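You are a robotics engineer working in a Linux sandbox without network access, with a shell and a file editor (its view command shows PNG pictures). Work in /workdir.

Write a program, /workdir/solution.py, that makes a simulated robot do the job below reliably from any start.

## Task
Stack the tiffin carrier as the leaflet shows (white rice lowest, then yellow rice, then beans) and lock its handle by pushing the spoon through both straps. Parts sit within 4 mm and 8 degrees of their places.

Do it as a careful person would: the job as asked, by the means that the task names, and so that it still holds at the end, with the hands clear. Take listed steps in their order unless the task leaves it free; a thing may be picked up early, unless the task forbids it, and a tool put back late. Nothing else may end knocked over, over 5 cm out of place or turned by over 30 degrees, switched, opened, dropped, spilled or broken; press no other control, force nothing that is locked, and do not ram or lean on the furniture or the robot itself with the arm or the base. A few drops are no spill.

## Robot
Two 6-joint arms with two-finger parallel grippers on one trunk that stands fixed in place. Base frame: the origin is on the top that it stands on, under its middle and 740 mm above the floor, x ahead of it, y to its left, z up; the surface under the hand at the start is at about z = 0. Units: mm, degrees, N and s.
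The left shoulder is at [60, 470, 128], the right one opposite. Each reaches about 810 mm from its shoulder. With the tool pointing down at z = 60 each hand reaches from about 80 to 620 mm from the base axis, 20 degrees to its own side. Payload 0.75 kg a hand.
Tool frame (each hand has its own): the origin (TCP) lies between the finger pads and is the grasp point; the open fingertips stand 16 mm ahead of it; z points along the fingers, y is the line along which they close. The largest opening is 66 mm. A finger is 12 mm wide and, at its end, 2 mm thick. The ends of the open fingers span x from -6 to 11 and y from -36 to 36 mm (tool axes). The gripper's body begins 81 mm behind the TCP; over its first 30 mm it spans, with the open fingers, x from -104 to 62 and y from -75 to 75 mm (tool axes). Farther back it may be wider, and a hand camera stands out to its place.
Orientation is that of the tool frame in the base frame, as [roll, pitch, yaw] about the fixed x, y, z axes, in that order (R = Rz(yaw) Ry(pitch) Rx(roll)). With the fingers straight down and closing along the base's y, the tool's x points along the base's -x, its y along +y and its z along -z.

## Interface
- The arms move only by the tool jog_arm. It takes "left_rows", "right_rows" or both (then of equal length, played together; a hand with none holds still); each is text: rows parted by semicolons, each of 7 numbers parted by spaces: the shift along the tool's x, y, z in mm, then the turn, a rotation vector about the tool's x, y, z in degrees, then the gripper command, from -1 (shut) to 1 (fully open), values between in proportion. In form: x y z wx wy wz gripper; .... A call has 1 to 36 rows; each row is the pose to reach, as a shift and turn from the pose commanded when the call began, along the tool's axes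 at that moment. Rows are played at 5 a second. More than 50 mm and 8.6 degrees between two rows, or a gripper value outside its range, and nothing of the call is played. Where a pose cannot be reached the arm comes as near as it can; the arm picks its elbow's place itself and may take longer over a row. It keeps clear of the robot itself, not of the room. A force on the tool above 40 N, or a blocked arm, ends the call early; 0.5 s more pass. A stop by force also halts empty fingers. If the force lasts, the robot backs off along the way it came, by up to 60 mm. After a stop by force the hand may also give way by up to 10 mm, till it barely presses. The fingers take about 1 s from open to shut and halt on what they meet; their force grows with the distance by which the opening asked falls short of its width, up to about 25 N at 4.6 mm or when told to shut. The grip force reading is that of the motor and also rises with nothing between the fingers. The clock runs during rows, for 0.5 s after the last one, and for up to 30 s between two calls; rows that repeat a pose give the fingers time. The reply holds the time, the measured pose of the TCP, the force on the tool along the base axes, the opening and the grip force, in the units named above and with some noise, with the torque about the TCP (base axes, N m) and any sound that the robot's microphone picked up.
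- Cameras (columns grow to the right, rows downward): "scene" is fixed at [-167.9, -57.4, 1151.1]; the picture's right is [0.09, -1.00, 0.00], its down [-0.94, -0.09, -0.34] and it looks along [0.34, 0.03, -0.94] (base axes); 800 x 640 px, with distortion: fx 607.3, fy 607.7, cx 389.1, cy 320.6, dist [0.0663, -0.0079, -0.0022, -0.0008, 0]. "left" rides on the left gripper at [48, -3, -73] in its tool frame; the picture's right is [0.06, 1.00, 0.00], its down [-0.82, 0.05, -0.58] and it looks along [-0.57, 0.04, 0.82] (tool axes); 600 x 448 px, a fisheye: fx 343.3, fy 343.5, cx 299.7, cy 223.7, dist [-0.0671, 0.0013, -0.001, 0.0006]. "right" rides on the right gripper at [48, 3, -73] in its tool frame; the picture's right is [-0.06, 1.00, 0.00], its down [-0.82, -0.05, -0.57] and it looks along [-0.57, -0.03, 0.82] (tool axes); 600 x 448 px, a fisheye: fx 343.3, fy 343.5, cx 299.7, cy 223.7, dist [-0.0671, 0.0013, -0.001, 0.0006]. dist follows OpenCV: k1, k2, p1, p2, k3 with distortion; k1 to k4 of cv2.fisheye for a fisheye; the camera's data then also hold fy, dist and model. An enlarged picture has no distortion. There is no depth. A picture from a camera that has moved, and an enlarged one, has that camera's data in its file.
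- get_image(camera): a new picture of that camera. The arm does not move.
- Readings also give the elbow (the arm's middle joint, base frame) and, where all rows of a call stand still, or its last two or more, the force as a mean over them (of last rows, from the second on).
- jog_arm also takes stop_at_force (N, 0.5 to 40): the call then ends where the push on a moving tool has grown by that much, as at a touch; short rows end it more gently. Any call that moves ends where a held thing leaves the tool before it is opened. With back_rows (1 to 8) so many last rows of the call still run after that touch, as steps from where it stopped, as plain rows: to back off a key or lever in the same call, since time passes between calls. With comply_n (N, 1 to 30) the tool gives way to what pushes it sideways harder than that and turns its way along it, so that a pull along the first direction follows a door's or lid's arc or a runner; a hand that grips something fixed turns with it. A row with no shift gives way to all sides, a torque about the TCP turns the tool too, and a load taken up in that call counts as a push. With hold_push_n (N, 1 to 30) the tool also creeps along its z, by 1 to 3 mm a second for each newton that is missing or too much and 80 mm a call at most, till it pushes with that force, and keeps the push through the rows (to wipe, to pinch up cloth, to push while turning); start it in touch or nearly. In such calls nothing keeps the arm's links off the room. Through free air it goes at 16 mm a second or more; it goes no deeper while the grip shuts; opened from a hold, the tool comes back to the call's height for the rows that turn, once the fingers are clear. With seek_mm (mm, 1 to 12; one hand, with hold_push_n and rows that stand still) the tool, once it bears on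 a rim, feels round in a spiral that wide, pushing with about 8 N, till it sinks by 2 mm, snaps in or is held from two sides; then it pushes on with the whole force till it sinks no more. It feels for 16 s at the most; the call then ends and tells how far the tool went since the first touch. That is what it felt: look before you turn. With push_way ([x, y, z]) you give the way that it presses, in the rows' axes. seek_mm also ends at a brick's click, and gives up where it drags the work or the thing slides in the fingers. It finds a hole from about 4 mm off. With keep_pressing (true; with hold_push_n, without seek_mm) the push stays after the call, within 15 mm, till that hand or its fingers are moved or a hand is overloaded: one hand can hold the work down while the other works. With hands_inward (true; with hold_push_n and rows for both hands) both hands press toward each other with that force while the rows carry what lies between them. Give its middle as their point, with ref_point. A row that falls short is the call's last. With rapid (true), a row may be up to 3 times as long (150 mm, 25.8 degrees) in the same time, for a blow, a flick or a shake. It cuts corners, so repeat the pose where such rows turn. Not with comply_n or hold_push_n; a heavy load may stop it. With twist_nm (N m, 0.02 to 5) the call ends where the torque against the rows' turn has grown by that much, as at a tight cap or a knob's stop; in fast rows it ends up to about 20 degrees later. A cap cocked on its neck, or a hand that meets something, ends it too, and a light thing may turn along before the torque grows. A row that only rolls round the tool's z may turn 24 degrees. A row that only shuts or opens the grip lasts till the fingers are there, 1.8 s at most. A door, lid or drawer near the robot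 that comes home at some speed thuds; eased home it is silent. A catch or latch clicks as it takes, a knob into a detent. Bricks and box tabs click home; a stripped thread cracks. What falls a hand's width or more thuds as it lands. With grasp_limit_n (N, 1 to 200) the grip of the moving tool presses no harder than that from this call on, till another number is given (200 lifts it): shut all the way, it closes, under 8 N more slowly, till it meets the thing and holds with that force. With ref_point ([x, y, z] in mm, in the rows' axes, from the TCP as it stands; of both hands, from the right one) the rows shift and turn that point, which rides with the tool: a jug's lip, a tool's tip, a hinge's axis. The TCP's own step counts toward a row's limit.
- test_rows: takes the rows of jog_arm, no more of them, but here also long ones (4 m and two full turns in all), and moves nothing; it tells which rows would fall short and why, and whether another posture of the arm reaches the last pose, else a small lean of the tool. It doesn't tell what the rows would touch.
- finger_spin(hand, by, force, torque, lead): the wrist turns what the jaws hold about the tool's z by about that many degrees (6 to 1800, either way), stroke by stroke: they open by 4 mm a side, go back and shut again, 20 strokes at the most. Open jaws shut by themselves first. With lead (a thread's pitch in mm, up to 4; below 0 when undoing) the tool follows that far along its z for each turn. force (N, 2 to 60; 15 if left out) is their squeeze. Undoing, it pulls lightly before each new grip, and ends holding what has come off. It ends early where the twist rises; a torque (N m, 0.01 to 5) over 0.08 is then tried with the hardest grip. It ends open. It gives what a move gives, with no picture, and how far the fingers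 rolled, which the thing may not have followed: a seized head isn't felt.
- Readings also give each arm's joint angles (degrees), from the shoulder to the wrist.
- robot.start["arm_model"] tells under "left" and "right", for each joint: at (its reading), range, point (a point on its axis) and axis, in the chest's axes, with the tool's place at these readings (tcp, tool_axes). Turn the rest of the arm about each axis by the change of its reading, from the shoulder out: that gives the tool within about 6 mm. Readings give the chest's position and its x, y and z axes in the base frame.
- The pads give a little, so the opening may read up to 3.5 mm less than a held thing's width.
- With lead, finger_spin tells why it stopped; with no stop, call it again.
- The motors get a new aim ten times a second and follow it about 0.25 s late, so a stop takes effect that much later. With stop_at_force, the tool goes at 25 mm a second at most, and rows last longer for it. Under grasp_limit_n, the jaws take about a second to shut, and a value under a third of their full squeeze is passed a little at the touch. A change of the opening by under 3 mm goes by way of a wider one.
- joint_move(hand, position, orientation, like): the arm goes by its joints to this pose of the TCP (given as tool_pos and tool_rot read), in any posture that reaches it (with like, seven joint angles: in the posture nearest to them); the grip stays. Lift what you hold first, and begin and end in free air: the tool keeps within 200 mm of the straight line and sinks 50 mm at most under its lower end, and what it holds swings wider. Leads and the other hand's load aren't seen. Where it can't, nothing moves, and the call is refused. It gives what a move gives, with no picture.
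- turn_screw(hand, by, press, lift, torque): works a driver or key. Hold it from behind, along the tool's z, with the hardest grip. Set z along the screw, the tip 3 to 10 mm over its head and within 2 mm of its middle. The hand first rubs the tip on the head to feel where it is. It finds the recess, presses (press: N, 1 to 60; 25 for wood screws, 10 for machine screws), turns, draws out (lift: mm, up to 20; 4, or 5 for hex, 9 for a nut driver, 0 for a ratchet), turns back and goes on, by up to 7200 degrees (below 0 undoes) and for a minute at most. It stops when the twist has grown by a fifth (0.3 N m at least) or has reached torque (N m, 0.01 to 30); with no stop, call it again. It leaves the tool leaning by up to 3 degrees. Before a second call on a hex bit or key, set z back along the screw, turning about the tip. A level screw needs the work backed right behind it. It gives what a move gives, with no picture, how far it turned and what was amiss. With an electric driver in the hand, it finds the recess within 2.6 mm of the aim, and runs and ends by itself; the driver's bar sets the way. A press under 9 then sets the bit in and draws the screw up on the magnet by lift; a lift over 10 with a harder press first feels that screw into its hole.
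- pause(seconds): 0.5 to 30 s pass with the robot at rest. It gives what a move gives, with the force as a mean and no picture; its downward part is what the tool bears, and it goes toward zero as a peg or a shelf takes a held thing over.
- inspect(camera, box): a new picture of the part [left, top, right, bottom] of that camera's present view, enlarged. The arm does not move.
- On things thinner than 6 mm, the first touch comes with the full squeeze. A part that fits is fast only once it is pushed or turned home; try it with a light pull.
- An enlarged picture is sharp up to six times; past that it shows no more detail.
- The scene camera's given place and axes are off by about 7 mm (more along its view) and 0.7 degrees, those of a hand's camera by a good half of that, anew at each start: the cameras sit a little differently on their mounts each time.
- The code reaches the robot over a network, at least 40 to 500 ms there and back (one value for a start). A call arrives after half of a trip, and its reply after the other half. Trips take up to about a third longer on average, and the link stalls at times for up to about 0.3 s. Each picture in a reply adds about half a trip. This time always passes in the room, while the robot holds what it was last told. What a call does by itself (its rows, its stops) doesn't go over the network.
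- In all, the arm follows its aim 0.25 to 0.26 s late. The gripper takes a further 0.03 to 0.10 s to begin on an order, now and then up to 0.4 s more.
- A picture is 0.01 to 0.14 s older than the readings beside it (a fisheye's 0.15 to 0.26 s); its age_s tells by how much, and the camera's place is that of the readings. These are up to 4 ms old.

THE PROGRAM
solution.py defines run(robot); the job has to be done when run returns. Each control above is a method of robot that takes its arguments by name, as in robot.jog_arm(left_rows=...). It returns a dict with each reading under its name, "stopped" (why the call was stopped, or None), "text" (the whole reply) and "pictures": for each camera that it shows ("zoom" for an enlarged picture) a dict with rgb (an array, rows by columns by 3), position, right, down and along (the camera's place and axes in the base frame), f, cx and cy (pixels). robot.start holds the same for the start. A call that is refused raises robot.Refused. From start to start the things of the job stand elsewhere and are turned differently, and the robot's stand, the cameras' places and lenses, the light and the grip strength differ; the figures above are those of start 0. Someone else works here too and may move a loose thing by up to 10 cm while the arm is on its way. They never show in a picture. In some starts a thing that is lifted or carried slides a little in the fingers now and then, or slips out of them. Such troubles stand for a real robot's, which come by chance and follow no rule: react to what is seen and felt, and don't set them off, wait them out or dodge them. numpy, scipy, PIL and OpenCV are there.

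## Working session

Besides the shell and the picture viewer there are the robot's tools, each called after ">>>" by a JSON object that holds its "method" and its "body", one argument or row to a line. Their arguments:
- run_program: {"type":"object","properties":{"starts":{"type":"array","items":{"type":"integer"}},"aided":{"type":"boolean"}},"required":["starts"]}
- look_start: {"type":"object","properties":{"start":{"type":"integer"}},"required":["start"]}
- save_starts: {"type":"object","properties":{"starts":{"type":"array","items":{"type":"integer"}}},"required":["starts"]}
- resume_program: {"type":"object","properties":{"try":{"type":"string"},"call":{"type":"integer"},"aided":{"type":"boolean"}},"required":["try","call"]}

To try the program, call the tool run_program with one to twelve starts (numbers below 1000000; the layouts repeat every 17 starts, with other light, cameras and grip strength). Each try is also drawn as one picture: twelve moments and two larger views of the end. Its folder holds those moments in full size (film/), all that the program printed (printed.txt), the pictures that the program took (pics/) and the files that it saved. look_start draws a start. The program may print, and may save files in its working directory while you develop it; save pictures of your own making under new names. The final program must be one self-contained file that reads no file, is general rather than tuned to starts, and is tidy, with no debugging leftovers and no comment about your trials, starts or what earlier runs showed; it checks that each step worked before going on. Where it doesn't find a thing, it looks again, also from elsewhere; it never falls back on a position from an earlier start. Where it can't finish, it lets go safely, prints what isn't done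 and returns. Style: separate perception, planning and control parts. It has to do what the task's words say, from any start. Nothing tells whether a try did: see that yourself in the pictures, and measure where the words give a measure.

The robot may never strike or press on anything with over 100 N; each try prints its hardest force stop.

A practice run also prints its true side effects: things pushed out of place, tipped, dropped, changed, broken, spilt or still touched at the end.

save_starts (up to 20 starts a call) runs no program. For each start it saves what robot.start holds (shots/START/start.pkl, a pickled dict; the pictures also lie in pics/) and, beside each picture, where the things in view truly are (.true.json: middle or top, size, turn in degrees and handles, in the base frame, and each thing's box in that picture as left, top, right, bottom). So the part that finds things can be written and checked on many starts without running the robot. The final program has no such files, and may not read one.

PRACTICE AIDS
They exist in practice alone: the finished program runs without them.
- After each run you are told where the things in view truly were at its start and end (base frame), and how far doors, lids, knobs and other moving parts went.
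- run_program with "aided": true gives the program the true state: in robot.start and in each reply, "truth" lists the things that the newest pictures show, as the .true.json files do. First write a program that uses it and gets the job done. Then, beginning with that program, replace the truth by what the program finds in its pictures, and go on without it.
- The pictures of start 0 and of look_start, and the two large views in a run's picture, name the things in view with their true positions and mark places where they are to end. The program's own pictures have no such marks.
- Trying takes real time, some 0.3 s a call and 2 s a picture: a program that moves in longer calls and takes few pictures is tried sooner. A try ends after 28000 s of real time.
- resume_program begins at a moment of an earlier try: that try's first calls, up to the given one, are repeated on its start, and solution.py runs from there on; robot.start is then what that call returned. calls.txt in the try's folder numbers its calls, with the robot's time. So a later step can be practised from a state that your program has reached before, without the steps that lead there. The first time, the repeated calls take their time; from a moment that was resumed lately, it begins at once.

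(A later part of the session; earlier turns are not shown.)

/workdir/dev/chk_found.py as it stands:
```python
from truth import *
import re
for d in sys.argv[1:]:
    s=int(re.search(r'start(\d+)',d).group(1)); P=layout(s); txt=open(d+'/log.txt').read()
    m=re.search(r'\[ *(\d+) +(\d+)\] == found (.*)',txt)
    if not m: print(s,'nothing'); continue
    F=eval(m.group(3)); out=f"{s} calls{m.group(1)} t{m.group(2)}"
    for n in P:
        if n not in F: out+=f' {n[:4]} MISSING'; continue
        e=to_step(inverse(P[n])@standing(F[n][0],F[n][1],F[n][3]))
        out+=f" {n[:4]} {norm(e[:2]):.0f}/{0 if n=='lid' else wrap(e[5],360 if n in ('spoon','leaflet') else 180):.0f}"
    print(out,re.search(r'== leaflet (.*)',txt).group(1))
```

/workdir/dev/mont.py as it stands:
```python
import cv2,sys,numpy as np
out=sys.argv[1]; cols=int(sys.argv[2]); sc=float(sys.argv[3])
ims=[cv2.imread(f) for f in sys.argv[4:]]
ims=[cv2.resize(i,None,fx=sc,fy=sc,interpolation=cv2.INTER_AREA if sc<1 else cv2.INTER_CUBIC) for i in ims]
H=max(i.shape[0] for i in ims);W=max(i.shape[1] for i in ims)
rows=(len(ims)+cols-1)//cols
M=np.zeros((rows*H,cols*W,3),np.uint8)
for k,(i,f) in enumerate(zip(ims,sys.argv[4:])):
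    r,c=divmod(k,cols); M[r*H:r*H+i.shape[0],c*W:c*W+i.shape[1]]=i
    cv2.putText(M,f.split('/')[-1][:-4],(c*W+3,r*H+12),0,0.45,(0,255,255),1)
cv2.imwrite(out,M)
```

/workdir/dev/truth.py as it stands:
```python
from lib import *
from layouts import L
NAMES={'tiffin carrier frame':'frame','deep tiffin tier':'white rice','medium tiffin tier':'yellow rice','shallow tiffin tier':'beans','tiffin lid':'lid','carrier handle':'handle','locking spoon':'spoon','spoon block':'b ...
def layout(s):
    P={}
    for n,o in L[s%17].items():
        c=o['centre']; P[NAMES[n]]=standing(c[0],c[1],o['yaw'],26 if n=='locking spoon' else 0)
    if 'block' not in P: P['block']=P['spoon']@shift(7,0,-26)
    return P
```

```bash
cd /workdir && awk '/^\[ 57 /{c++} c>=1' runs/016_start11/log.txt | cut -c1-200 | head -48; python3 dev/mont.py /tmp/m.png 3 0.75 runs/016_start11/ov_0{59,60,62,63,65,70}.jpg
```

```text
[ 57    94]    fit l white rice  q0.75 n232 d[-0.1  0.1 -0.   0.1 -0.  -0. ] sd[0.5 0.3 0.5 0.2 0.4 0.3]
[ 57    94]    fit l frame       q0.74 n184 d[-0.8  1.7 -0.2  0.3 -0.1  0.4] sd[1.  1.3 0.7 0.3 0.3 0.6]
[ 57    94]   WATCH white rice est c[  1.1   0.2 159.4] rpy[0.2 0.1 0.2] z130.4 true c[  0.7  -1.2 159. ] yaw0 tilt0 F[317.1 174.5][336.0, 186.0]t0
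[ 58    98]  move l  8 want[-0.12  1.54  5.83 -0.04 -7.15  0.19] miss[-0.16 -0.33 -0.06  0.25 -0.01 -0.18] xyz[ 0.  -0.2  2.3] sag[ 0.01 -1.27 -0.64  0.08 -0.09 -0.22] F[ 0.  0. -1.] w2.1
[ 58    98] == steer white rice
[ 59    98]    fit r frame       q0.63 n419 d[ 0.3 -0.7 -0.   0.1  0.  -0.1] sd[2.7 1.6 2.5 0.3 0.4 0.4]
[ 59    98]    wide r frame       q0.63 n419 d[ 0.3 -0.7 -0.   0.2  0.  -0.3]
[ 59    98]    fit r white rice  q0.54 n370 d[ 0.7 -1.5 -0.3 -0.2 -0.   0.3] sd[2.2 2.1 2.3 0.5 0.6 0.7]
[ 59    98]    wide r white rice  q0.59 n363 d[ 0.7 -1.4 -0.2 -0.2 -0.   2.9]
[ 60    98]    fit l white rice  q0.70 n206 d[-0.2  0.  -0.   0.1  0.  -0. ] sd[0.4 0.3 0.4 0.2 0.3 0.2]
[ 60    98]    fit l frame       q0.65 n237 d[-1.   1.5 -0.7  0.3 -0.  -0. ] sd[1.  1.3 0.9 0.3 0.3 0.6]
[ 60    98]    wide l frame       q0.68 n230 d[-1.2  1.8 -0.4 -0.1 -0.   0.3]
[ 60    98]   WATCH white rice est c[ -0.8   0.2 122.6] rpy[0.4 0.3 0.2] z93.7 true c[ -0.2  -1.  122. ] yaw0 tilt0 F[317.1 174.3][336.0, 185.0]t0
[ 61   102]  move l  9 want[ 0.16  3.02  4.84 -0.1  -7.37  0.51] miss[ 0.08  0.06 -0.12  0.09  0.26 -0.27] xyz[0.4 0.7 0.2] sag[ 0.23 -0.82 -0.75 -0.01 -0.03 -0.03] F[-1. -0. -0.] w2.1
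[ 61   102] == steer white rice
[ 62   102]    fit r frame       q0.60 n543 d[ 0.2  0.2  0.9  0.1  0.  -0.1] sd[2.7 1.6 2.4 0.3 0.4 0.4]
[ 62   102]    wide r frame       q0.60 n543 d[ 0.2  0.3  0.8  0.2  0.  -0.3]
[ 62   102]    fit r white rice  q0.56 n370 d[ 0.7 -0.8 -2.  -0.1 -0.1  0.3] sd[2.1 2.1 2.2 0.5 0.6 0.7]
[ 62   102]    wide r white rice  q0.65 n367 d[ 0.7 -0.7 -2.  -0.1 -0.   3.8]
[ 63   102]    fit l white rice  q0.59 n216 d[-0.2  0.4  0.8  0.2  0.1 -0.4] sd[1.8 1.  1.7 0.4 0.4 0.7]
[ 63   102]    wide l white rice  q0.66 n212 d[-0.2  0.6  0.8  0.4  0.1 -3. ]
[ 63   102]    fit l frame       q0.59 n195 d[-1.1  1.4 -0.2  0.3  0.   0.1] sd[0.8 1.1 0.8 0.3 0.3 0.5]
[ 63   102]    wide l frame       q0.62 n196 d[-1.4  1.9 -0.1  0.3  0.1  0.9]
[ 63   102]   WATCH white rice est c[-0.1  0.6 78.2] rpy[-0.1 -0.1  3.8] z49.2 true c[ 0.7 -1.2 79. ] yaw0 tilt0 F[317.3 174.3][336.0, 185.0]t0
[ 64   104]  move l  2 want[ 0.    0.    0.    0.43 -0.51  3.03] miss[ 0.3   0.21  0.23  0.26 -0.62  0.19] xyz[ 2.5  1.3 -2.4] sag[ 0.23 -0.83 -0.73 -0.01 -0.28  0.34] F[ 1. -1. -1.] w2.1
[ 65   104]    fit r frame       q0.60 n579 d[ 0.3  0.  -0.4  0.2  0.1 -0.2] sd[2.5 1.4 2.4 0.2 0.3 0.4]
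[ 65   104]    wide r frame       q0.61 n575 d[ 0.3  0.2 -0.5  0.3  0.1 -0.3]
[ 65   104]    fit r white rice  q0.63 n368 d[ 1.2 -0.4  0.5 -0.1 -0.1  0.6] sd[1.7 1.7 1.6 0.4 0.5 0.6]
[ 65   104]    wide r white rice  q0.63 n365 d[ 1.3 -0.5  0.5 -0.1 -0.2  0.9]
[ 65   104]   WATCH white rice est c[ 1.4  1.2 76.4] rpy[0.2 0.8 1.1] z47.4 true c[ 2.  -0.4 76. ] yaw-1 tilt1 F[317.4 174.2][336.0, 185.0]t0
[ 66   107]  move l  2 want[ 0.   -0.37  0.   -0.38  0.    1.1 ] miss[-0.06 -0.04  0.09  0.08  0.07 -0.21] xyz[-0.6  0.4 -0.2] sag[-0.08 -1.04 -0.96 -0.25  0.35  0.17] F[ 4. -4. -4.] w2.1
[ 67   107]    fit r frame       q0.63 n545 d[-0.   0.3 -0.5  0.1  0.  -0. ] sd[2.5 1.4 2.4 0.2 0.4 0.4]
[ 67   107]    wide r frame       q0.65 n464 d[-0.2  1.3 -0.8 -0.1  0.   1.7]
[ 67   107]    fit r white rice  q0.63 n376 d[-0.4 -0.1  0.  -0.   0.   0.3] sd[1.1 1.1 1.4 0.3 0.5 0.5]
[ 67   107]    wide r white rice  q0.62 n371 d[-0.3 -0.1  0.  -0.   0.   0.5]
[ 67   107]   WATCH white rice est c[-0.5  0.9 78.9] rpy[0.5 0.7 0.5] z49.9 true c[ 0.  0. 79.] yaw-1 tilt1 F[317.3 174.2][336.0, 184.0]t0
[ 67   107] == seat white rice
[ 68   110]  move l  8 want[ 0.23  4.06  2.91 -0.37 -6.08  0.94] miss[-0.09 -0.16 -0.17 -0.05 -0.15  0.16] xyz[ 0.7 -1.7  1.8] sag[-0.02 -1.   -1.06 -0.33  0.28  0.39] F[ 0. -1. -0.] w2.1
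[ 68   110] == steer white rice
[ 69   110]    fit r frame       q0.68 n646 d[ 0.3 -0.6 -0.2 -0.  -0.  -0. ] sd[2.5 1.4 2.3 0.2 0.3 0.4]
[ 69   110]    fit r white rice  q0.65 n381 d[ 0.2 -0.1  0.4 -0.1 -0.1  0.1] sd[2.  2.1 2.1 0.4 0.6 0.6]
[ 69   110]    wide r white rice  q0.65 n382 d[ 0.2 -0.1  0.5 -0.1 -0.1  0.2]
[ 70   110]    fit l white rice  q0.68 n207 d[-0.1  0.2 -0.   0.2 -0.1  0.1] sd[0.6 0.4 0.6 0.3 0.4 0.4]
[ 70   110]    fit l frame       q0.67 n158 d[-1.4 -1.1  0.2 -0.2 -0.1 -0.2] sd[0.8 1.1 0.9 0.3 0.3 0.5]
[ 70   110]    wide l frame       q0.76 n161 d[-1.4 -1.3  0.2  0.   0.2 -2.9]
[ 70   110]   WATCH white rice est c[-0.  -0.5 42.3] rpy[0.5 0.2 2.7] z13.3 true c[-0.3 -2.  42. ] yaw-1 tilt0 F[316.3 172.8][337.0, 183.0]t0
[ 71   113]  move l  6 want[ 0.22  1.81  0.38  0.15 -1.64  2.83] miss[-0.08 -0.37 -0.22 -0.03  0.18 -0.44] xyz[ 0.4 -1.2  3.3] sag[-0.1  -1.02 -0.69 -0.19 -0.11 -0.08] F[-3.  2.  6.] w2.1
[ 72   113]    fit r frame       q0.64 n577 d[ 1.6 -0.1 -0.4 -0.2 -0.2  1.5] sd[2.4 1.6 2.4 0.8 0.5 1. ]
```

View /tmp/m.png

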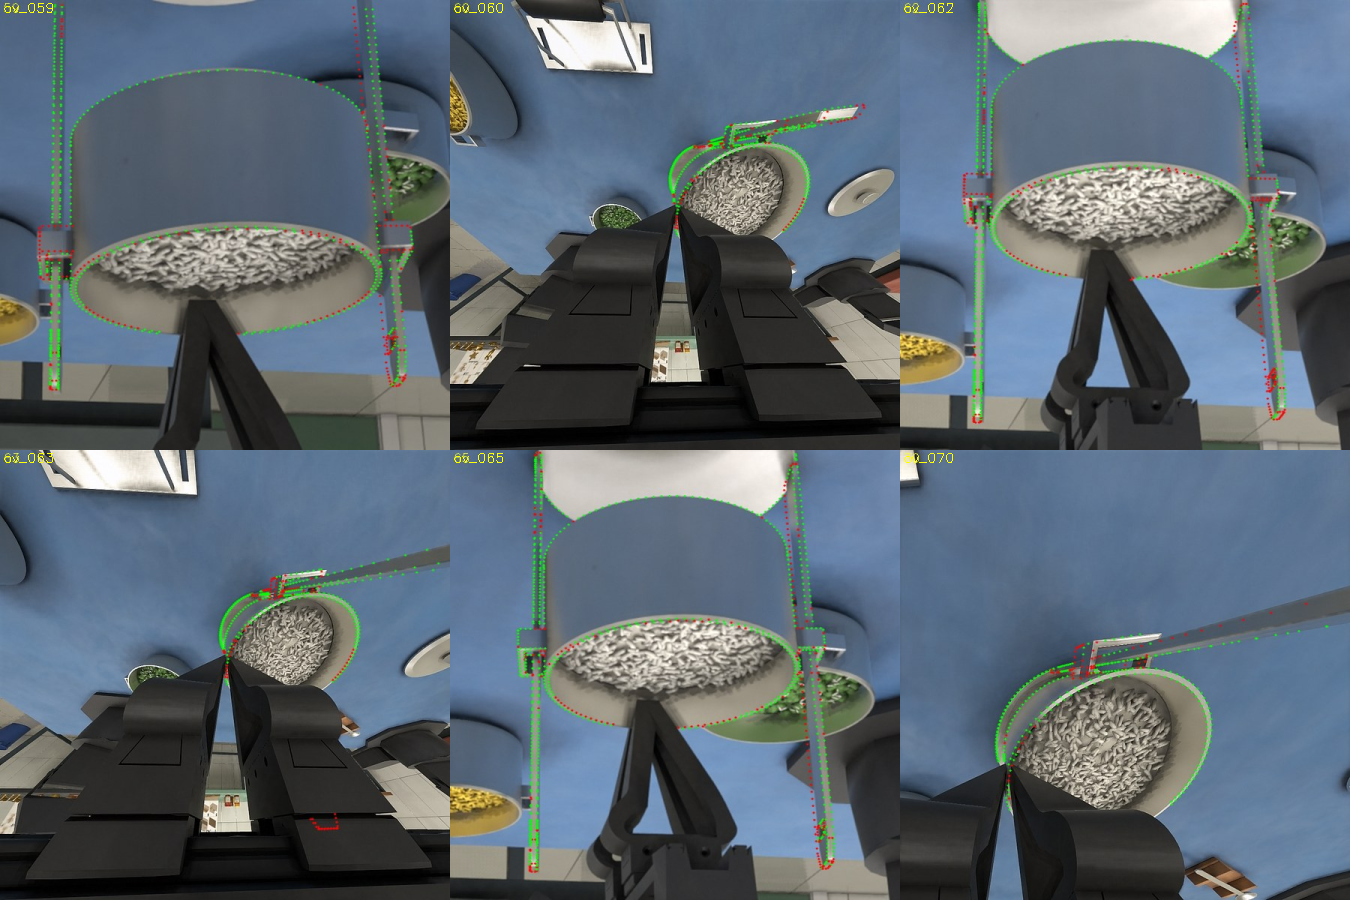

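```bash
cd /workdir && grep -v " move " runs/016_start11/log.txt | head -64 | cut -c1-250; python3 dev/chk_found.py runs/016_start* 2>&1 | cut -c1-220 | tail -14
```

```text
[  3     2]    fit l left        q0.92 n 96 d[ 0.4  1.1 -0.3  0.1 -0.   0.3] sd[4.1 4.1 4.  0.5 0.5 0.5]
[  4     2]    fit r right       q0.84 n 92 d[ 4.  -1.9 -1.7 -0.2  0.1  0.3] sd[4.1 4.1 4.  0.5 0.5 0.5]
[  4     2] == park  right
[  8     8] == identify beans [240. 365.]  beans: n395 0.84 0.84 0.66 0.66
[  9     8] == identify yellow rice [405. 510.]  yellow rice: n393 0.86 0.86 0.86 0.68
[ 10     8] == identify frame [305. 180.]  frame: n322 0.71 0.71 0.71 0.62 lid: n152 0.27
[ 11     8] == identify handle [455. 335.]  handle: n290 0.69
[ 12     8] == identify white rice [260.  40.]  white rice: n286 0.76 0.75 0.65 0.62
[ 12     8] == park  right
[ 15    22]    fit l handle      q0.74 n419 d[-1.6 -6.2 -1.1  0.1 -0.1 -0. ] sd[5.9 6.9 3.5 0.6 0.6 0.7]
[ 15    22] == park  right
[ 18    25] == identify lid [ 330. -190.]  lid: n168 0.84
[ 19    25] == identify None [480. 120.]  spoon: n58 0.01
[ 20    25]    fit l frame       q0.65 n639 d[ 0.7 -1.4 -0.7  0.   0.1  0.9] sd[4.8 4.  1.5 0.2 0.3 0.9]
[ 20    25] == park  right
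[ 23    30] == identify spoon [ 105. -155.]  spoon: n210 0.69
[ 24    30]    fit l white rice  q0.80 n417 d[ 0.  -0.5  0.4 -0.   0.  -0.1] sd[5.8 3.4 2.3 0.3 0.5 0.8]
[ 24    30] == leaflet []
[ 24    30] == found {'beans': [218.1, 331.3, 0.1, 87.4], 'yellow rice': [398.4, 511.1, 0.0, 1.9], 'frame': [319.9, 177.0, -0.1, 11.9], 'handle': [452.2, 333.9, -0.0, 95.4], 'white rice': [273.0, 21.0, 0.0, 7.6], 'lid': [328.8, -188.6, 0.0, 0.0], 'sp
[ 24    30] == offsets {'left': array([-0. , -0.1,  0.3, -3.4,  2.3, -0.5]), 'right': array([0., 0., 0., 0., 0., 0.])}
[ 24    30] == plan white rice left cost 0.5 tilt 0 at [ 5.3 50.8 46. ] last True [319.9 177.    2.9]
[ 24    30] == pick white rice
[ 24    30] == park  right
[ 26    41]    fit l white rice  q0.78 n267 d[ 2.2  0.7 -0.4  0.1 -0.5 -0.2] sd[6.8 5.4 5.1 1.1 0.8 1.1]
[ 28    43]    fit l white rice  q0.68 n275 d[-0.   0.2 -0.1 -0.  -0.3 -0.1] sd[2.6 2.5 2.7 0.6 0.5 0.6]
[ 28    43] == close_on white rice
[ 30    45]    fit l white rice  q0.68 n271 d[ 0.1  0.4 -0.3 -0.  -0.1 -0. ] sd[1.7 1.8 1.6 0.5 0.4 0.4]
[ 32    47]    fit l white rice  q0.66 n270 d[ 0.1 -0.3 -0.1 -0.1 -0.1 -0. ] sd[1.2 1.3 1.1 0.4 0.3 0.3]
[ 32    47]    wide l white rice  q0.66 n270 d[ 0.1 -0.3 -0.1 -0.1 -0.1 -0. ]
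[ 33    49]  jaws left 0 -> 2.1
[ 35    52]    fit l white rice  q0.67 n238 d[-2.1 -3.4 -1.2 -1.7  0.1  2.5] sd[1.4 1.6 1.8 1.5 1.6 1.5]
[ 35    52]    wide l white rice  q0.69 n238 d[-2.4 -3.5 -1.3 -1.7  0.4  2.6]
[ 35    52] == insert white rice
[ 35    52] == line_up white rice
[ 35    52] == post_watcher white rice
[ 37    59]    fit r frame       q0.63 n554 d[28.  -1.4 -7.8 -1.5 -0.7 -4.3] sd[30.8 19.2 22.1  2.2  3.2  4.1]
[ 37    59]    wide r frame       q0.63 n554 d[28.  -1.4 -7.9 -1.5 -0.7 -4.4]
[ 38    59]    fit l white rice  q0.67 n238 d[-0.2 -0.3 -0.1 -0.2  0.2  0.1] sd[0.6 0.5 0.5 0.4 0.6 0.3]
[ 43    80]    fit r frame       q0.59 n734 d[ 0.1 -0.2  0.5 -0.1 -0.1 -0.1] sd[2.6 1.6 2.3 0.3 0.4 0.5]
[ 43    80]    wide r frame       q0.59 n734 d[ 0.1 -0.3  0.5 -0.1 -0.1 -0.1]
[ 43    80] == steer white rice
[ 44    80]    fit r frame       q0.54 n244 d[ 0.  -0.  -0.1  0.  -0.  -0. ] sd[0.5 0.6 0.5 0.2 0.2 0.4]
[ 44    80]    wide r frame       q0.55 n242 d[ 0.2 -0.2 -0.3  0.  -0.1 -0.1]
[ 44    80]    fit r white rice  q0.66 n329 d[ 0.8 -0.4 -1.7  0.2  0.2  0.4] sd[5.  4.3 4.8 1.2 1.2 1.2]
[ 44    80]    wide r white rice  q0.68 n323 d[ 0.8 -0.5 -1.7  0.2  0.2  1. ]
[ 45    80]    fit l white rice  q0.76 n237 d[ 0.  -0.1 -0.1 -0.1 -0.1  0. ] sd[0.5 0.4 0.4 0.3 0.5 0.3]
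[ 45    80]    fit l frame       q0.67 n164 d[-1.5  3.5 -0.5  0.4  0.1  0.7] sd[1.8 1.9 0.8 0.3 0.4 0.8]
[ 45    80]   WATCH white rice est c[ -2.6  -2.1 231.8] rpy[ 0.6  0.4 -0.9] z202.8 true c[ -1.4  -1.7 233. ] yaw0 tilt1 F[316.9 175. ][335.0, 186.0]t0
[ 47    84]    fit r frame       q0.61 n258 d[ 0.2 -0.8 -1.4  0.  -0.  -0.1] sd[2.4 1.3 2.5 0.2 0.3 0.4]
[ 47    84]    wide r frame       q0.62 n257 d[ 0.4 -1.  -1.4  0.  -0.1 -0.1]
[ 47    84]    fit r white rice  q0.63 n325 d[ 0.6 -1.2  1.  -0.2 -0.   0.4] sd[1.6 1.5 1.5 0.3 0.5 0.8]
[ 47    84]    wide r white rice  q0.66 n317 d[ 0.7 -1.5  1.  -0.3 -0.   1.2]
[ 47    84]   WATCH white rice est c[  0.4   1.6 224.2] rpy[-0.   0.2  0.2] z195.2 true c[  1.2   0.7 225. ] yaw1 tilt0 F[317.  174.9][335.0, 186.0]t0
[ 48    88] == steer white rice
[ 49    88]    fit r frame       q0.61 n343 d[ 0.1 -0.8 -0.5  0.  -0.  -0.1] sd[2.8 1.6 2.7 0.2 0.4 0.4]
[ 49    88]    wide r frame       q0.68 n253 d[-0.6  1.8 -0.7 -0.1  0.   4.6]
[ 49    88]    fit r white rice  q0.56 n350 d[-0.  -1.1  0.8 -0.1  0.   0.5] sd[2.2 2.2 2.4 0.5 0.6 0.8]
[ 49    88]    wide r white rice  q0.62 n354 d[-0.1 -1.   0.8 -0.1  0.   3.2]
[ 50    88]    fit l white rice  q0.75 n239 d[-0.1  0.1 -0.   0.   0.1 -0. ] sd[0.5 0.3 0.4 0.2 0.4 0.2]
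[ 50    88]    fit l frame       q0.79 n157 d[-0.5  2.2 -0.2  0.4 -0.2  0.4] sd[1.2 1.5 0.7 0.3 0.3 0.7]
[ 50    88]   WATCH white rice est c[  1.4  -1.6 178.4] rpy[ 0.1 -0.3  0.5] z149.4 true c[  2.5  -2.6 178. ] yaw1 tilt0 F[317.  174.7][335.0, 186.0]t0
[ 52    90]    fit r frame       q0.68 n302 d[ 0.1 -0.4 -0.5 -0.   0.  -0.2] sd[2.7 1.6 2.7 0.3 0.4 0.4]
[ 52    90]    fit r white rice  q0.55 n362 d[ 0.9 -0.8  0.  -0.2 -0.1  0.3] sd[1.1 1.2 1.2 0.3 0.5 0.6]
[ 52    90]    wide r white rice  q0.58 n355 d[ 0.9 -0.9  0.  -0.2 -0.1  1.6]
1 calls26 t38 fram 1/0 whit 1/1 yell 2/-0 bean 2/0 lid 1/0 hand 2/0 spoo 1/-0 bloc 3/-0 leaf 70/-33 [0.51]
11 calls24 t30 fram 18/-1 whit 21/-1 yell 13/-1 bean 14/-2 lid 28/0 hand 18/-2 spoo 24/-2 leaf 40/-2 bloc 25/-2 []
12 calls28 t50 fram 9/-0 whit 8/0 yell 8/0 bean 8/-0 lid 8/0 hand 9/0 spoo 40/-4 bloc 40/-4 leaf 13/-4 [0.65]
13 calls30 t48 fram 4/-0 whit 4/0 yell 5/0 bean 5/0 lid 7/0 hand 5/-0 spoo 7/1 leaf 1/0 bloc 16/1 [0.96]
14 calls29 t52 fram 9/-1 whit 11/-0 yell 6/-1 bean 7/-0 lid 11/0 hand 11/-1 spoo 16/-4 leaf 9/4 bloc 16/-4 [0.76]
2 calls26 t46 fram 5/-1 whit 5/-0 yell 2/-0 bean 4/-0 lid 7/0 hand 3/-0 spoo 8/-0 leaf 91/-3 bloc 7/-0 [0.53]
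3 calls31 t59 fram 11/-0 whit 8/-1 yell 10/-1 bean 6/-0 lid 8/0 hand 12/-0 spoo 7/-2 leaf 16/-1 bloc 21/-5 [0.95]
4 calls29 t53 fram 4/-0 whit 1/-0 yell 7/-1 bean 5/-1 lid 4/0 hand 5/-0 spoo 6/-2 bloc 6/-2 leaf 8/-1 [0.99]
6 calls30 t56 fram 8/-0 whit 10/-1 yell 5/-0 bean 8/-1 lid 8/0 hand 6/-0 spoo 9/-0 bloc 9/-0 leaf 3/2 [0.9]
7 calls28 t48 fram 6/0 whit 5/1 yell 4/0 bean 4/0 lid 6/0 hand 5/0 spoo 21/5 bloc 21/5 leaf 12/0 [0.54, 0.78]
8 calls24 t34 fram 3/0 whit 5/1 yell 5/0 bean 5/1 lid 6/0 hand 3/1 spoo 4/0 bloc 4/0 leaf 159/-56 [0.54]
9 calls27 t54 fram 22/-2 whit 16/-2 yell 8/-2 bean 11/-2 lid 28/0 hand 14/-2 spoo 8/0 bloc 8/0 leaf 30/-8 [0.69]
```

```bash
cd /workdir && for s in 1 9 13 14; do echo "--- $s"; grep -B3 -A16 STOPPED runs/016_start$s/log.txt | grep "STOPPED\|move\|tool_pos\|jaws\|SOUND" | cut -c1-150; done; echo; grep -n "TROUBLE" runs/016_start7/log.txt; awk '/== close_on yellow/{c++} c>=1' runs/016_start7/log.txt | cut -c1-200 | head -52
```

```text
--- 1
[172   289]  move r  4 want[-0.01  3.05  2.06  0.07 -4.91 -0.37] miss[ 0.06 -0.02  0.02 -0.07 -0.19  0.31] xyz[0.2 0.6 0. ] sag[ 0.2  -0.77 -0.5  -0.0
[174   291]  jaws right 0 -> 22.7
[175   294] STOPPED time: 293.9
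left_tool_pos: [291.2, 473.6, 312.6]
right_tool_pos: [322.3, -213.0, 73.2]
--- 9
[ 40    88] STOPPED time: 87.5
left_tool_pos: [407.0, 34.5, 226.7]
right_tool_pos: [243.9, -163.2, 330.8]
--- 13
[ 39    78]  move r  9 want[ 0.   -4.11 -4.38  0.02  8.49 -0.04] miss[-0.03  0.05  0.91  0.05 -0.07 -0.61] xyz[-1.1 -4.8 -4.6] sag[ 0.04 -0.97 -0.09 -
[ 41    81] STOPPED time: 81.3
left_tool_pos: [286.7, 466.9, 308.7]
right_tool_pos: [214.8, -113.4, 168.5]
--- 14
[ 69   125] STOPPED time: 124.8
left_tool_pos: [264.1, 122.9, 126.9]
right_tool_pos: [285.4, -127.5, 268.8]
[ 90   176] STOPPED time: 175.8
left_tool_pos: [262.0, 297.3, 151.3]
right_tool_pos: [314.2, -59.1, 231.4]

169:[ 89   156] == TROUBLE the yellow rice is not held as it should be
189:[101   187] == TROUBLE the yellow rice is not where it was
[ 85   149] == close_on yellow rice
[ 86   151]  move l  4 want[-0.2   3.28  2.64  0.03 -5.88 -0.5 ] miss[ 0.01 -0.22  0.03  0.27 -0.09 -0.25] xyz[0.6 0.6 0.9] sag[-0.04 -0.71 -0.5   0.13  0.12 -0.36] F[ 1. -0.  2.] w22.0
[ 87   151]    fit l yellow rice q0.80 n269 d[-0.   0.2 -0.1 -0.  -0.  -0.1] sd[1.5 2.2 1.2 0.5 0.3 0.5]
[ 88   153]  jaws left 0 -> 2.6
[ 89   156]  move l  9 want[ 0.   -4.89 -4.54 -0.04  9.43  0.07] miss[-0.13 -0.4   0.42  0.1  -0.1  -0.22] xyz[-1.9  0.3 -0.1] sag[-0.04 -0.71 -0.5   0.13  0.12 -0.36] F[ 0.  1. -4.] w0.0
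[ 89   156] == TROUBLE the yellow rice is not held as it should be
[ 89   156] == recover yellow rice
[ 89   156] == release yellow rice 24.0
[ 90   157]  jaws left 22 -> 22.0
[ 91   159]  move l  5 want[-0.03 -2.1  -3.01 -0.02  5.1   0.01] miss[-0.07 -0.18  0.03  0.07  0.26 -0.19] xyz[-1.   0.2  0.7] sag[-0.04 -0.71 -0.5   0.13  0.12 -0.36] F[ 0. -0. -3.] w22.0
[ 92   162]  move l  9 want[  0.    -3.87 -13.68  -0.03  17.55   0.14] miss[ 0.12 -0.04  0.   -0.03 -0.01  0.09] xyz[0.1 0.4 0.2] sag[ 0.02 -0.53 -0.51  0.07 -0.13 -0.17] F[-0.  1. -4.] w22.0
[ 92   162] == search  yellow rice
[ 92   162] == park  right
[ 93   166]  move l 13 want[-11.04 -13.29 -16.37  26.71   6.55  30.45] miss[ 0.01 -0.36  0.27 -0.05 -0.15 -0.64] xyz[-1.1  0.5 -0. ] sag[-0.1  -0.5  -0.49  0.1  -0.11 -0.23] F[ 1.  1. -4.] w65.9
[ 95   166] == identify yellow rice [275. 420.]  yellow rice: n322 0.81 0.81 0.60 0.59
[ 95   166] == plan yellow rice left cost 1.7 tilt 0 at [ 5.3 50.8 38. ] last True [381.7  45.2  56.9]
[ 95   166] == pick yellow rice
[ 95   166] == park  right
[ 96   176]  move l 26 want[   6.47    9.54   14.38  -13.99  -11.79 -109.68] miss[-0.36  0.32 -0.09 -0.   -0.16  0.64] xyz[ 1.  -2.3 -1. ] sag[-0.27 -0.25 -0.52  0.23 -0.21  0.34] F[ 0. -0.  2.] w22.5
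[ 97   182]  move l 26 want[   6.35    8.51   13.4   -12.95  -10.76 -102.17] miss[-0.08 -0.17  0.05  0.14  0.08 -0.06] xyz[-0.5  0.2  0.5] sag[ 0.07 -0.6  -0.44  0.25 -0.03 -0.24] F[ 0. -0.  2.] w22.5
[ 98   182]    fit l yellow rice q0.82 n269 d[ 0.7  0.  -0.1  0.   0.  -0.1] sd[6.1 7.2 2.7 1.  0.8 1.3]
[ 99   184]  move l  6 want[  0.19   4.37   5.73  -0.3  -10.02   0.34] miss[-0.    0.41 -0.17  0.05 -0.3  -0.21] xyz[ 1.7 -0.4 -1.2] sag[ 0.13 -0.46 -0.45 -0.04 -0.11 -0.08] F[ 1. -2.  3.] w22.5
[100   184]    fit l yellow rice q0.03 n277 d[ 0.1 -1.   0.3 -0.1 -0.  -0. ] sd[2.  2.7 1.5 0.6 0.4 0.6]
[100   184]    wide l yellow rice q0.06 n252 d[-4.3 18.2  0.2  0.1  0.   1.2]
[101   187]  move l  6 want[-0.03 -4.22 -5.69 -0.02  9.92  0.01] miss[ 0.4  -0.51  0.35 -0.33  0.44  0.56] xyz[-3.   1.7  0.7] sag[ 0.23 -0.9  -0.23 -0.26  0.2   0.35] F[ 0.  0. -4.] w22.5
[101   187] == TROUBLE the yellow rice is not where it was
[101   187] == recover yellow rice
[102   189]  move l  9 want[ -0.    -3.43 -12.78   0.01  16.2   -0.04] miss[ 0.04  0.14 -0.28 -0.04  0.07  0.11] xyz[ 1.  -0.2  0.8] sag[-0.17 -0.39 -0.58  0.07 -0.24 -0.2 ] F[ 1.  1. -3.] w22.5
[102   189] == search  yellow rice
[102   189] == park  right
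[103   196]  move l 27 want[ -6.27  -6.89  -7.51  13.29   2.89 103.51] miss[-0.17 -0.33  0.28  0.07  0.13 -0.2 ] xyz[-2.   0.2 -0.1] sag[-0.21 -0.53 -0.29  0.12 -0.31 -0.3 ] F[ 0.  0. -4.] w66.1
[104   202]  move l 27 want[ -6.37  -6.87  -8.12  13.8    2.89 108.22] miss[-0.18 -0.1  -0.07 -0.07 -0.19 -0.2 ] xyz[ 0.  -1.1  1. ] sag[-0.04 -0.2  -0.57  0.05 -0.44 -0.07] F[ 0. -1. -2.] w66.1
[106   202] == identify yellow rice [365. 420.]  yellow rice: n340 0.70 0.70 0.55 0.55
[106   202] == plan yellow rice left cost 1.7 tilt 8 at [-15.8  48.6  38.4] last True [381.6  45.3  56.9]
[106   202] == pick yellow rice
[106   202] == park  right
[107   212]  move l 18 want[ 26.79  14.44  31.67 -35.3  -21.88 -38.62] miss[-0.08  0.3   0.12  0.26 -0.48  0.22] xyz[ 1.   0.5 -2.1] sag[-0.04 -0.18 -0.34  0.19 -0.42  0.02] F[-0. -1.  2.] w21.8
[108   212]    fit l yellow rice q0.78 n311 d[ 0.2  1.1 -0.7  0.2 -0.1 -0. ] sd[5.8 5.9 3.4 0.9 0.7 1.1]
[109   214]  move l  6 want[-1.54  3.92  5.86 -0.83 -9.86 -0.12] miss[ 0.    0.23 -0.01  0.28 -0.13 -0.48] xyz[ 0.3  0.9 -1.1] sag[-0.03 -0.55 -0.44 -0.01 -0.06 -0.18] F[1. 1. 2.] w21.8
[110   214]    fit l yellow rice q0.66 n284 d[ 0.1  0.1 -0.   0.  -0.  -0. ] sd[2.2 2.7 2.  0.6 0.4 0.6]
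[110   214]    wide l yellow rice q0.66 n284 d[ 0.1  0.1 -0.   0.  -0.  -0. ]
[110   214] == close_on yellow rice
[111   216]  move l  4 want[-1.01  3.24  2.94 -0.89 -6.44  0.77] miss[-0.09 -0.25  0.1  -0.24 -0.14  0.35] xyz[ 0.1 -1.   0.8] sag[-0.15 -0.76 -0.36 -0.18 -0.15  0.19] F[ 0. -1.  2.] w21.8
[112   216]    fit l yellow rice q0.67 n278 d[-0.5  0.3 -0.4  0.   0.  -0.1] sd[1.8 2.2 1.8 0.5 0.4 0.6]
[112   216]    wide l yellow rice q0.67 n278 d[-0.5  0.3 -0.3  0.   0.  -0.1]
[113   219]  jaws left 0 -> 2.9
[114   221]  move l  9 want[-0.   -5.06 -4.65  1.02  9.58 -1.91] miss[-0.04 -0.3   0.43 -0.02  0.23  0.24] xyz[-3.2 -0.1 -0.6] sag[-0.15 -0.76 -0.36 -0.18 -0.15  0.19] F[ 1.  1. -7.] w2.9
[115   221]    fit l yellow rice q0.64 n253 d[ 0.6  0.6 -0.   0.4  0.3  0.9] sd[1.3 1.3 1.6 1.5 1.6 1.5]
[115   221]    wide l yellow rice q0.64 n253 d[ 0.7  0.7 -0.   0.5  0.2  1. ]
[115   221] == insert yellow rice
[115   221] == line_up yellow rice
[115   221] == post_watcher yellow rice
```

```bash
cd /workdir && for s in 9 13 14; do echo "--- $s"; awk '/STOPPED/{c=1;n=0} c&&/^\[/{n++; if(n<16)print}' runs/016_start$s/log.txt | grep -v " move \| wide \|park\|jaws" | cut -c1-170; done; grep -A22 STOPPED runs/016_start9/log.txt | grep -i "sound\|heard"; grep "^ *40\b" -A3 runs/016_start9/calls.txt | cut -c1-200
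```

```text
--- 9
[ 40    88] STOPPED time: 87.5
[ 41    88] == TROUBLE the right arm was stopped: stopped in row 18 (right hand): the held thing left the tool; the commanded pose is now the measured one
[ 41    88] == recover white rice
[ 41    88] == release white rice 24.0
[ 44    94] == search  white rice
[ 48   101] == identify white rice [ 190. -225.]  white rice: n426 0.70 0.70 0.58 0.57
[ 49   101]    fit l spoon       q0.76 n216 d[10.2 -6.  -0.1  0.   0.1 -0.5] sd[ 8.2 12.8  1.   0.3  0.3  1.4]
[ 49   101] == plan white rice right cost 0.7 tilt 0 at [-5.3 50.8 46. ] last True [ 421.2 -107.3    2.9]
[ 49   101] == pick white rice
--- 13
[ 41    81] STOPPED time: 81.3
[ 42    82] == TROUBLE the right arm was stopped: stopped in row 11 (right hand): the held thing left the tool; the commanded pose is now the measured one
[ 42    82] == recover white rice
[ 42    82] == release white rice 24.0
[ 45    87] == search  white rice
[ 48    92] == identify white rice [ 125. -175.]  white rice: n424 0.83 0.83 0.67 0.67
[ 49    92]    fit r frame       q0.65 n647 d[ 1.4 -0.5 -1.1 -0.  -0.2  0.2] sd[8.6 5.8 2.4 0.3 0.3 1.3]
[ 49    92] == plan white rice right cost 4.1 tilt 0 at [ 0.  51.1 46. ] last False [320. -50.   0.]
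[ 49    92] == pick white rice
--- 14
[ 69   125] STOPPED time: 124.8
[ 70   126] == TROUBLE the left arm was stopped: stopped in row 6 (left hand): the held thing left the tool; the commanded pose is now the measured one
[ 70   126] == recover white rice
[ 70   126] == release white rice 24.0
[ 74   132]    fit r frame       q0.60 n554 d[ 0.2  0.9  0.  -0.  -0.   0.2] sd[1.8 1.4 2.1 0.2 0.2 0.3]
[ 74   132]    fit r white rice  q0.52 n381 d[-0.2 -0.7  0.3  0.   0.1  0.3] sd[3.  2.2 1.6 1.5 1.5 1.6]
[ 75   132]    fit l frame       q0.73 n240 d[ 0.2  1.3  0.7  0.1 -0.1  0.3] sd[5.5 5.5 4.9 0.9 0.7 0.9]
[ 75   132]    fit l white rice  q0.72 n320 d[-0.  -0.2 -0.8 -0.  -0.1 -0.2] sd[0.6 0.7 1.7 0.4 0.4 0.6]
[ 75   132]   WATCH white rice est c[-0.3 -0.8 32.2] rpy[-0.   0.   0.1] z3.2 true c[-0. -1. 32.] yaw0 tilt0 F[266.7  74.7][270.0, 77.0]t0
[ 75   132] == in_place white rice True
[ 90   176] STOPPED time: 175.8
[ 91   177] == TROUBLE the left arm was stopped: stopped in row 17 (left hand): the held thing left the tool; the commanded pose is now the measured one
[ 91   177] == recover yellow rice
[ 91   177] == release yellow rice 24.0
[ 94   183] == search  yellow rice
[ 98   194]    fit l handle      q0.65 n382 d[-1.7 -0.9 -2.1  0.2  0.1 -0.1] sd[8.5 8.9 7.9 1.  0.8 1.1]
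40 87.5 s jog_arm
41 88.5 s joint_move
42 90.5 s jog_arm
43 92.6 s jog_arm
```

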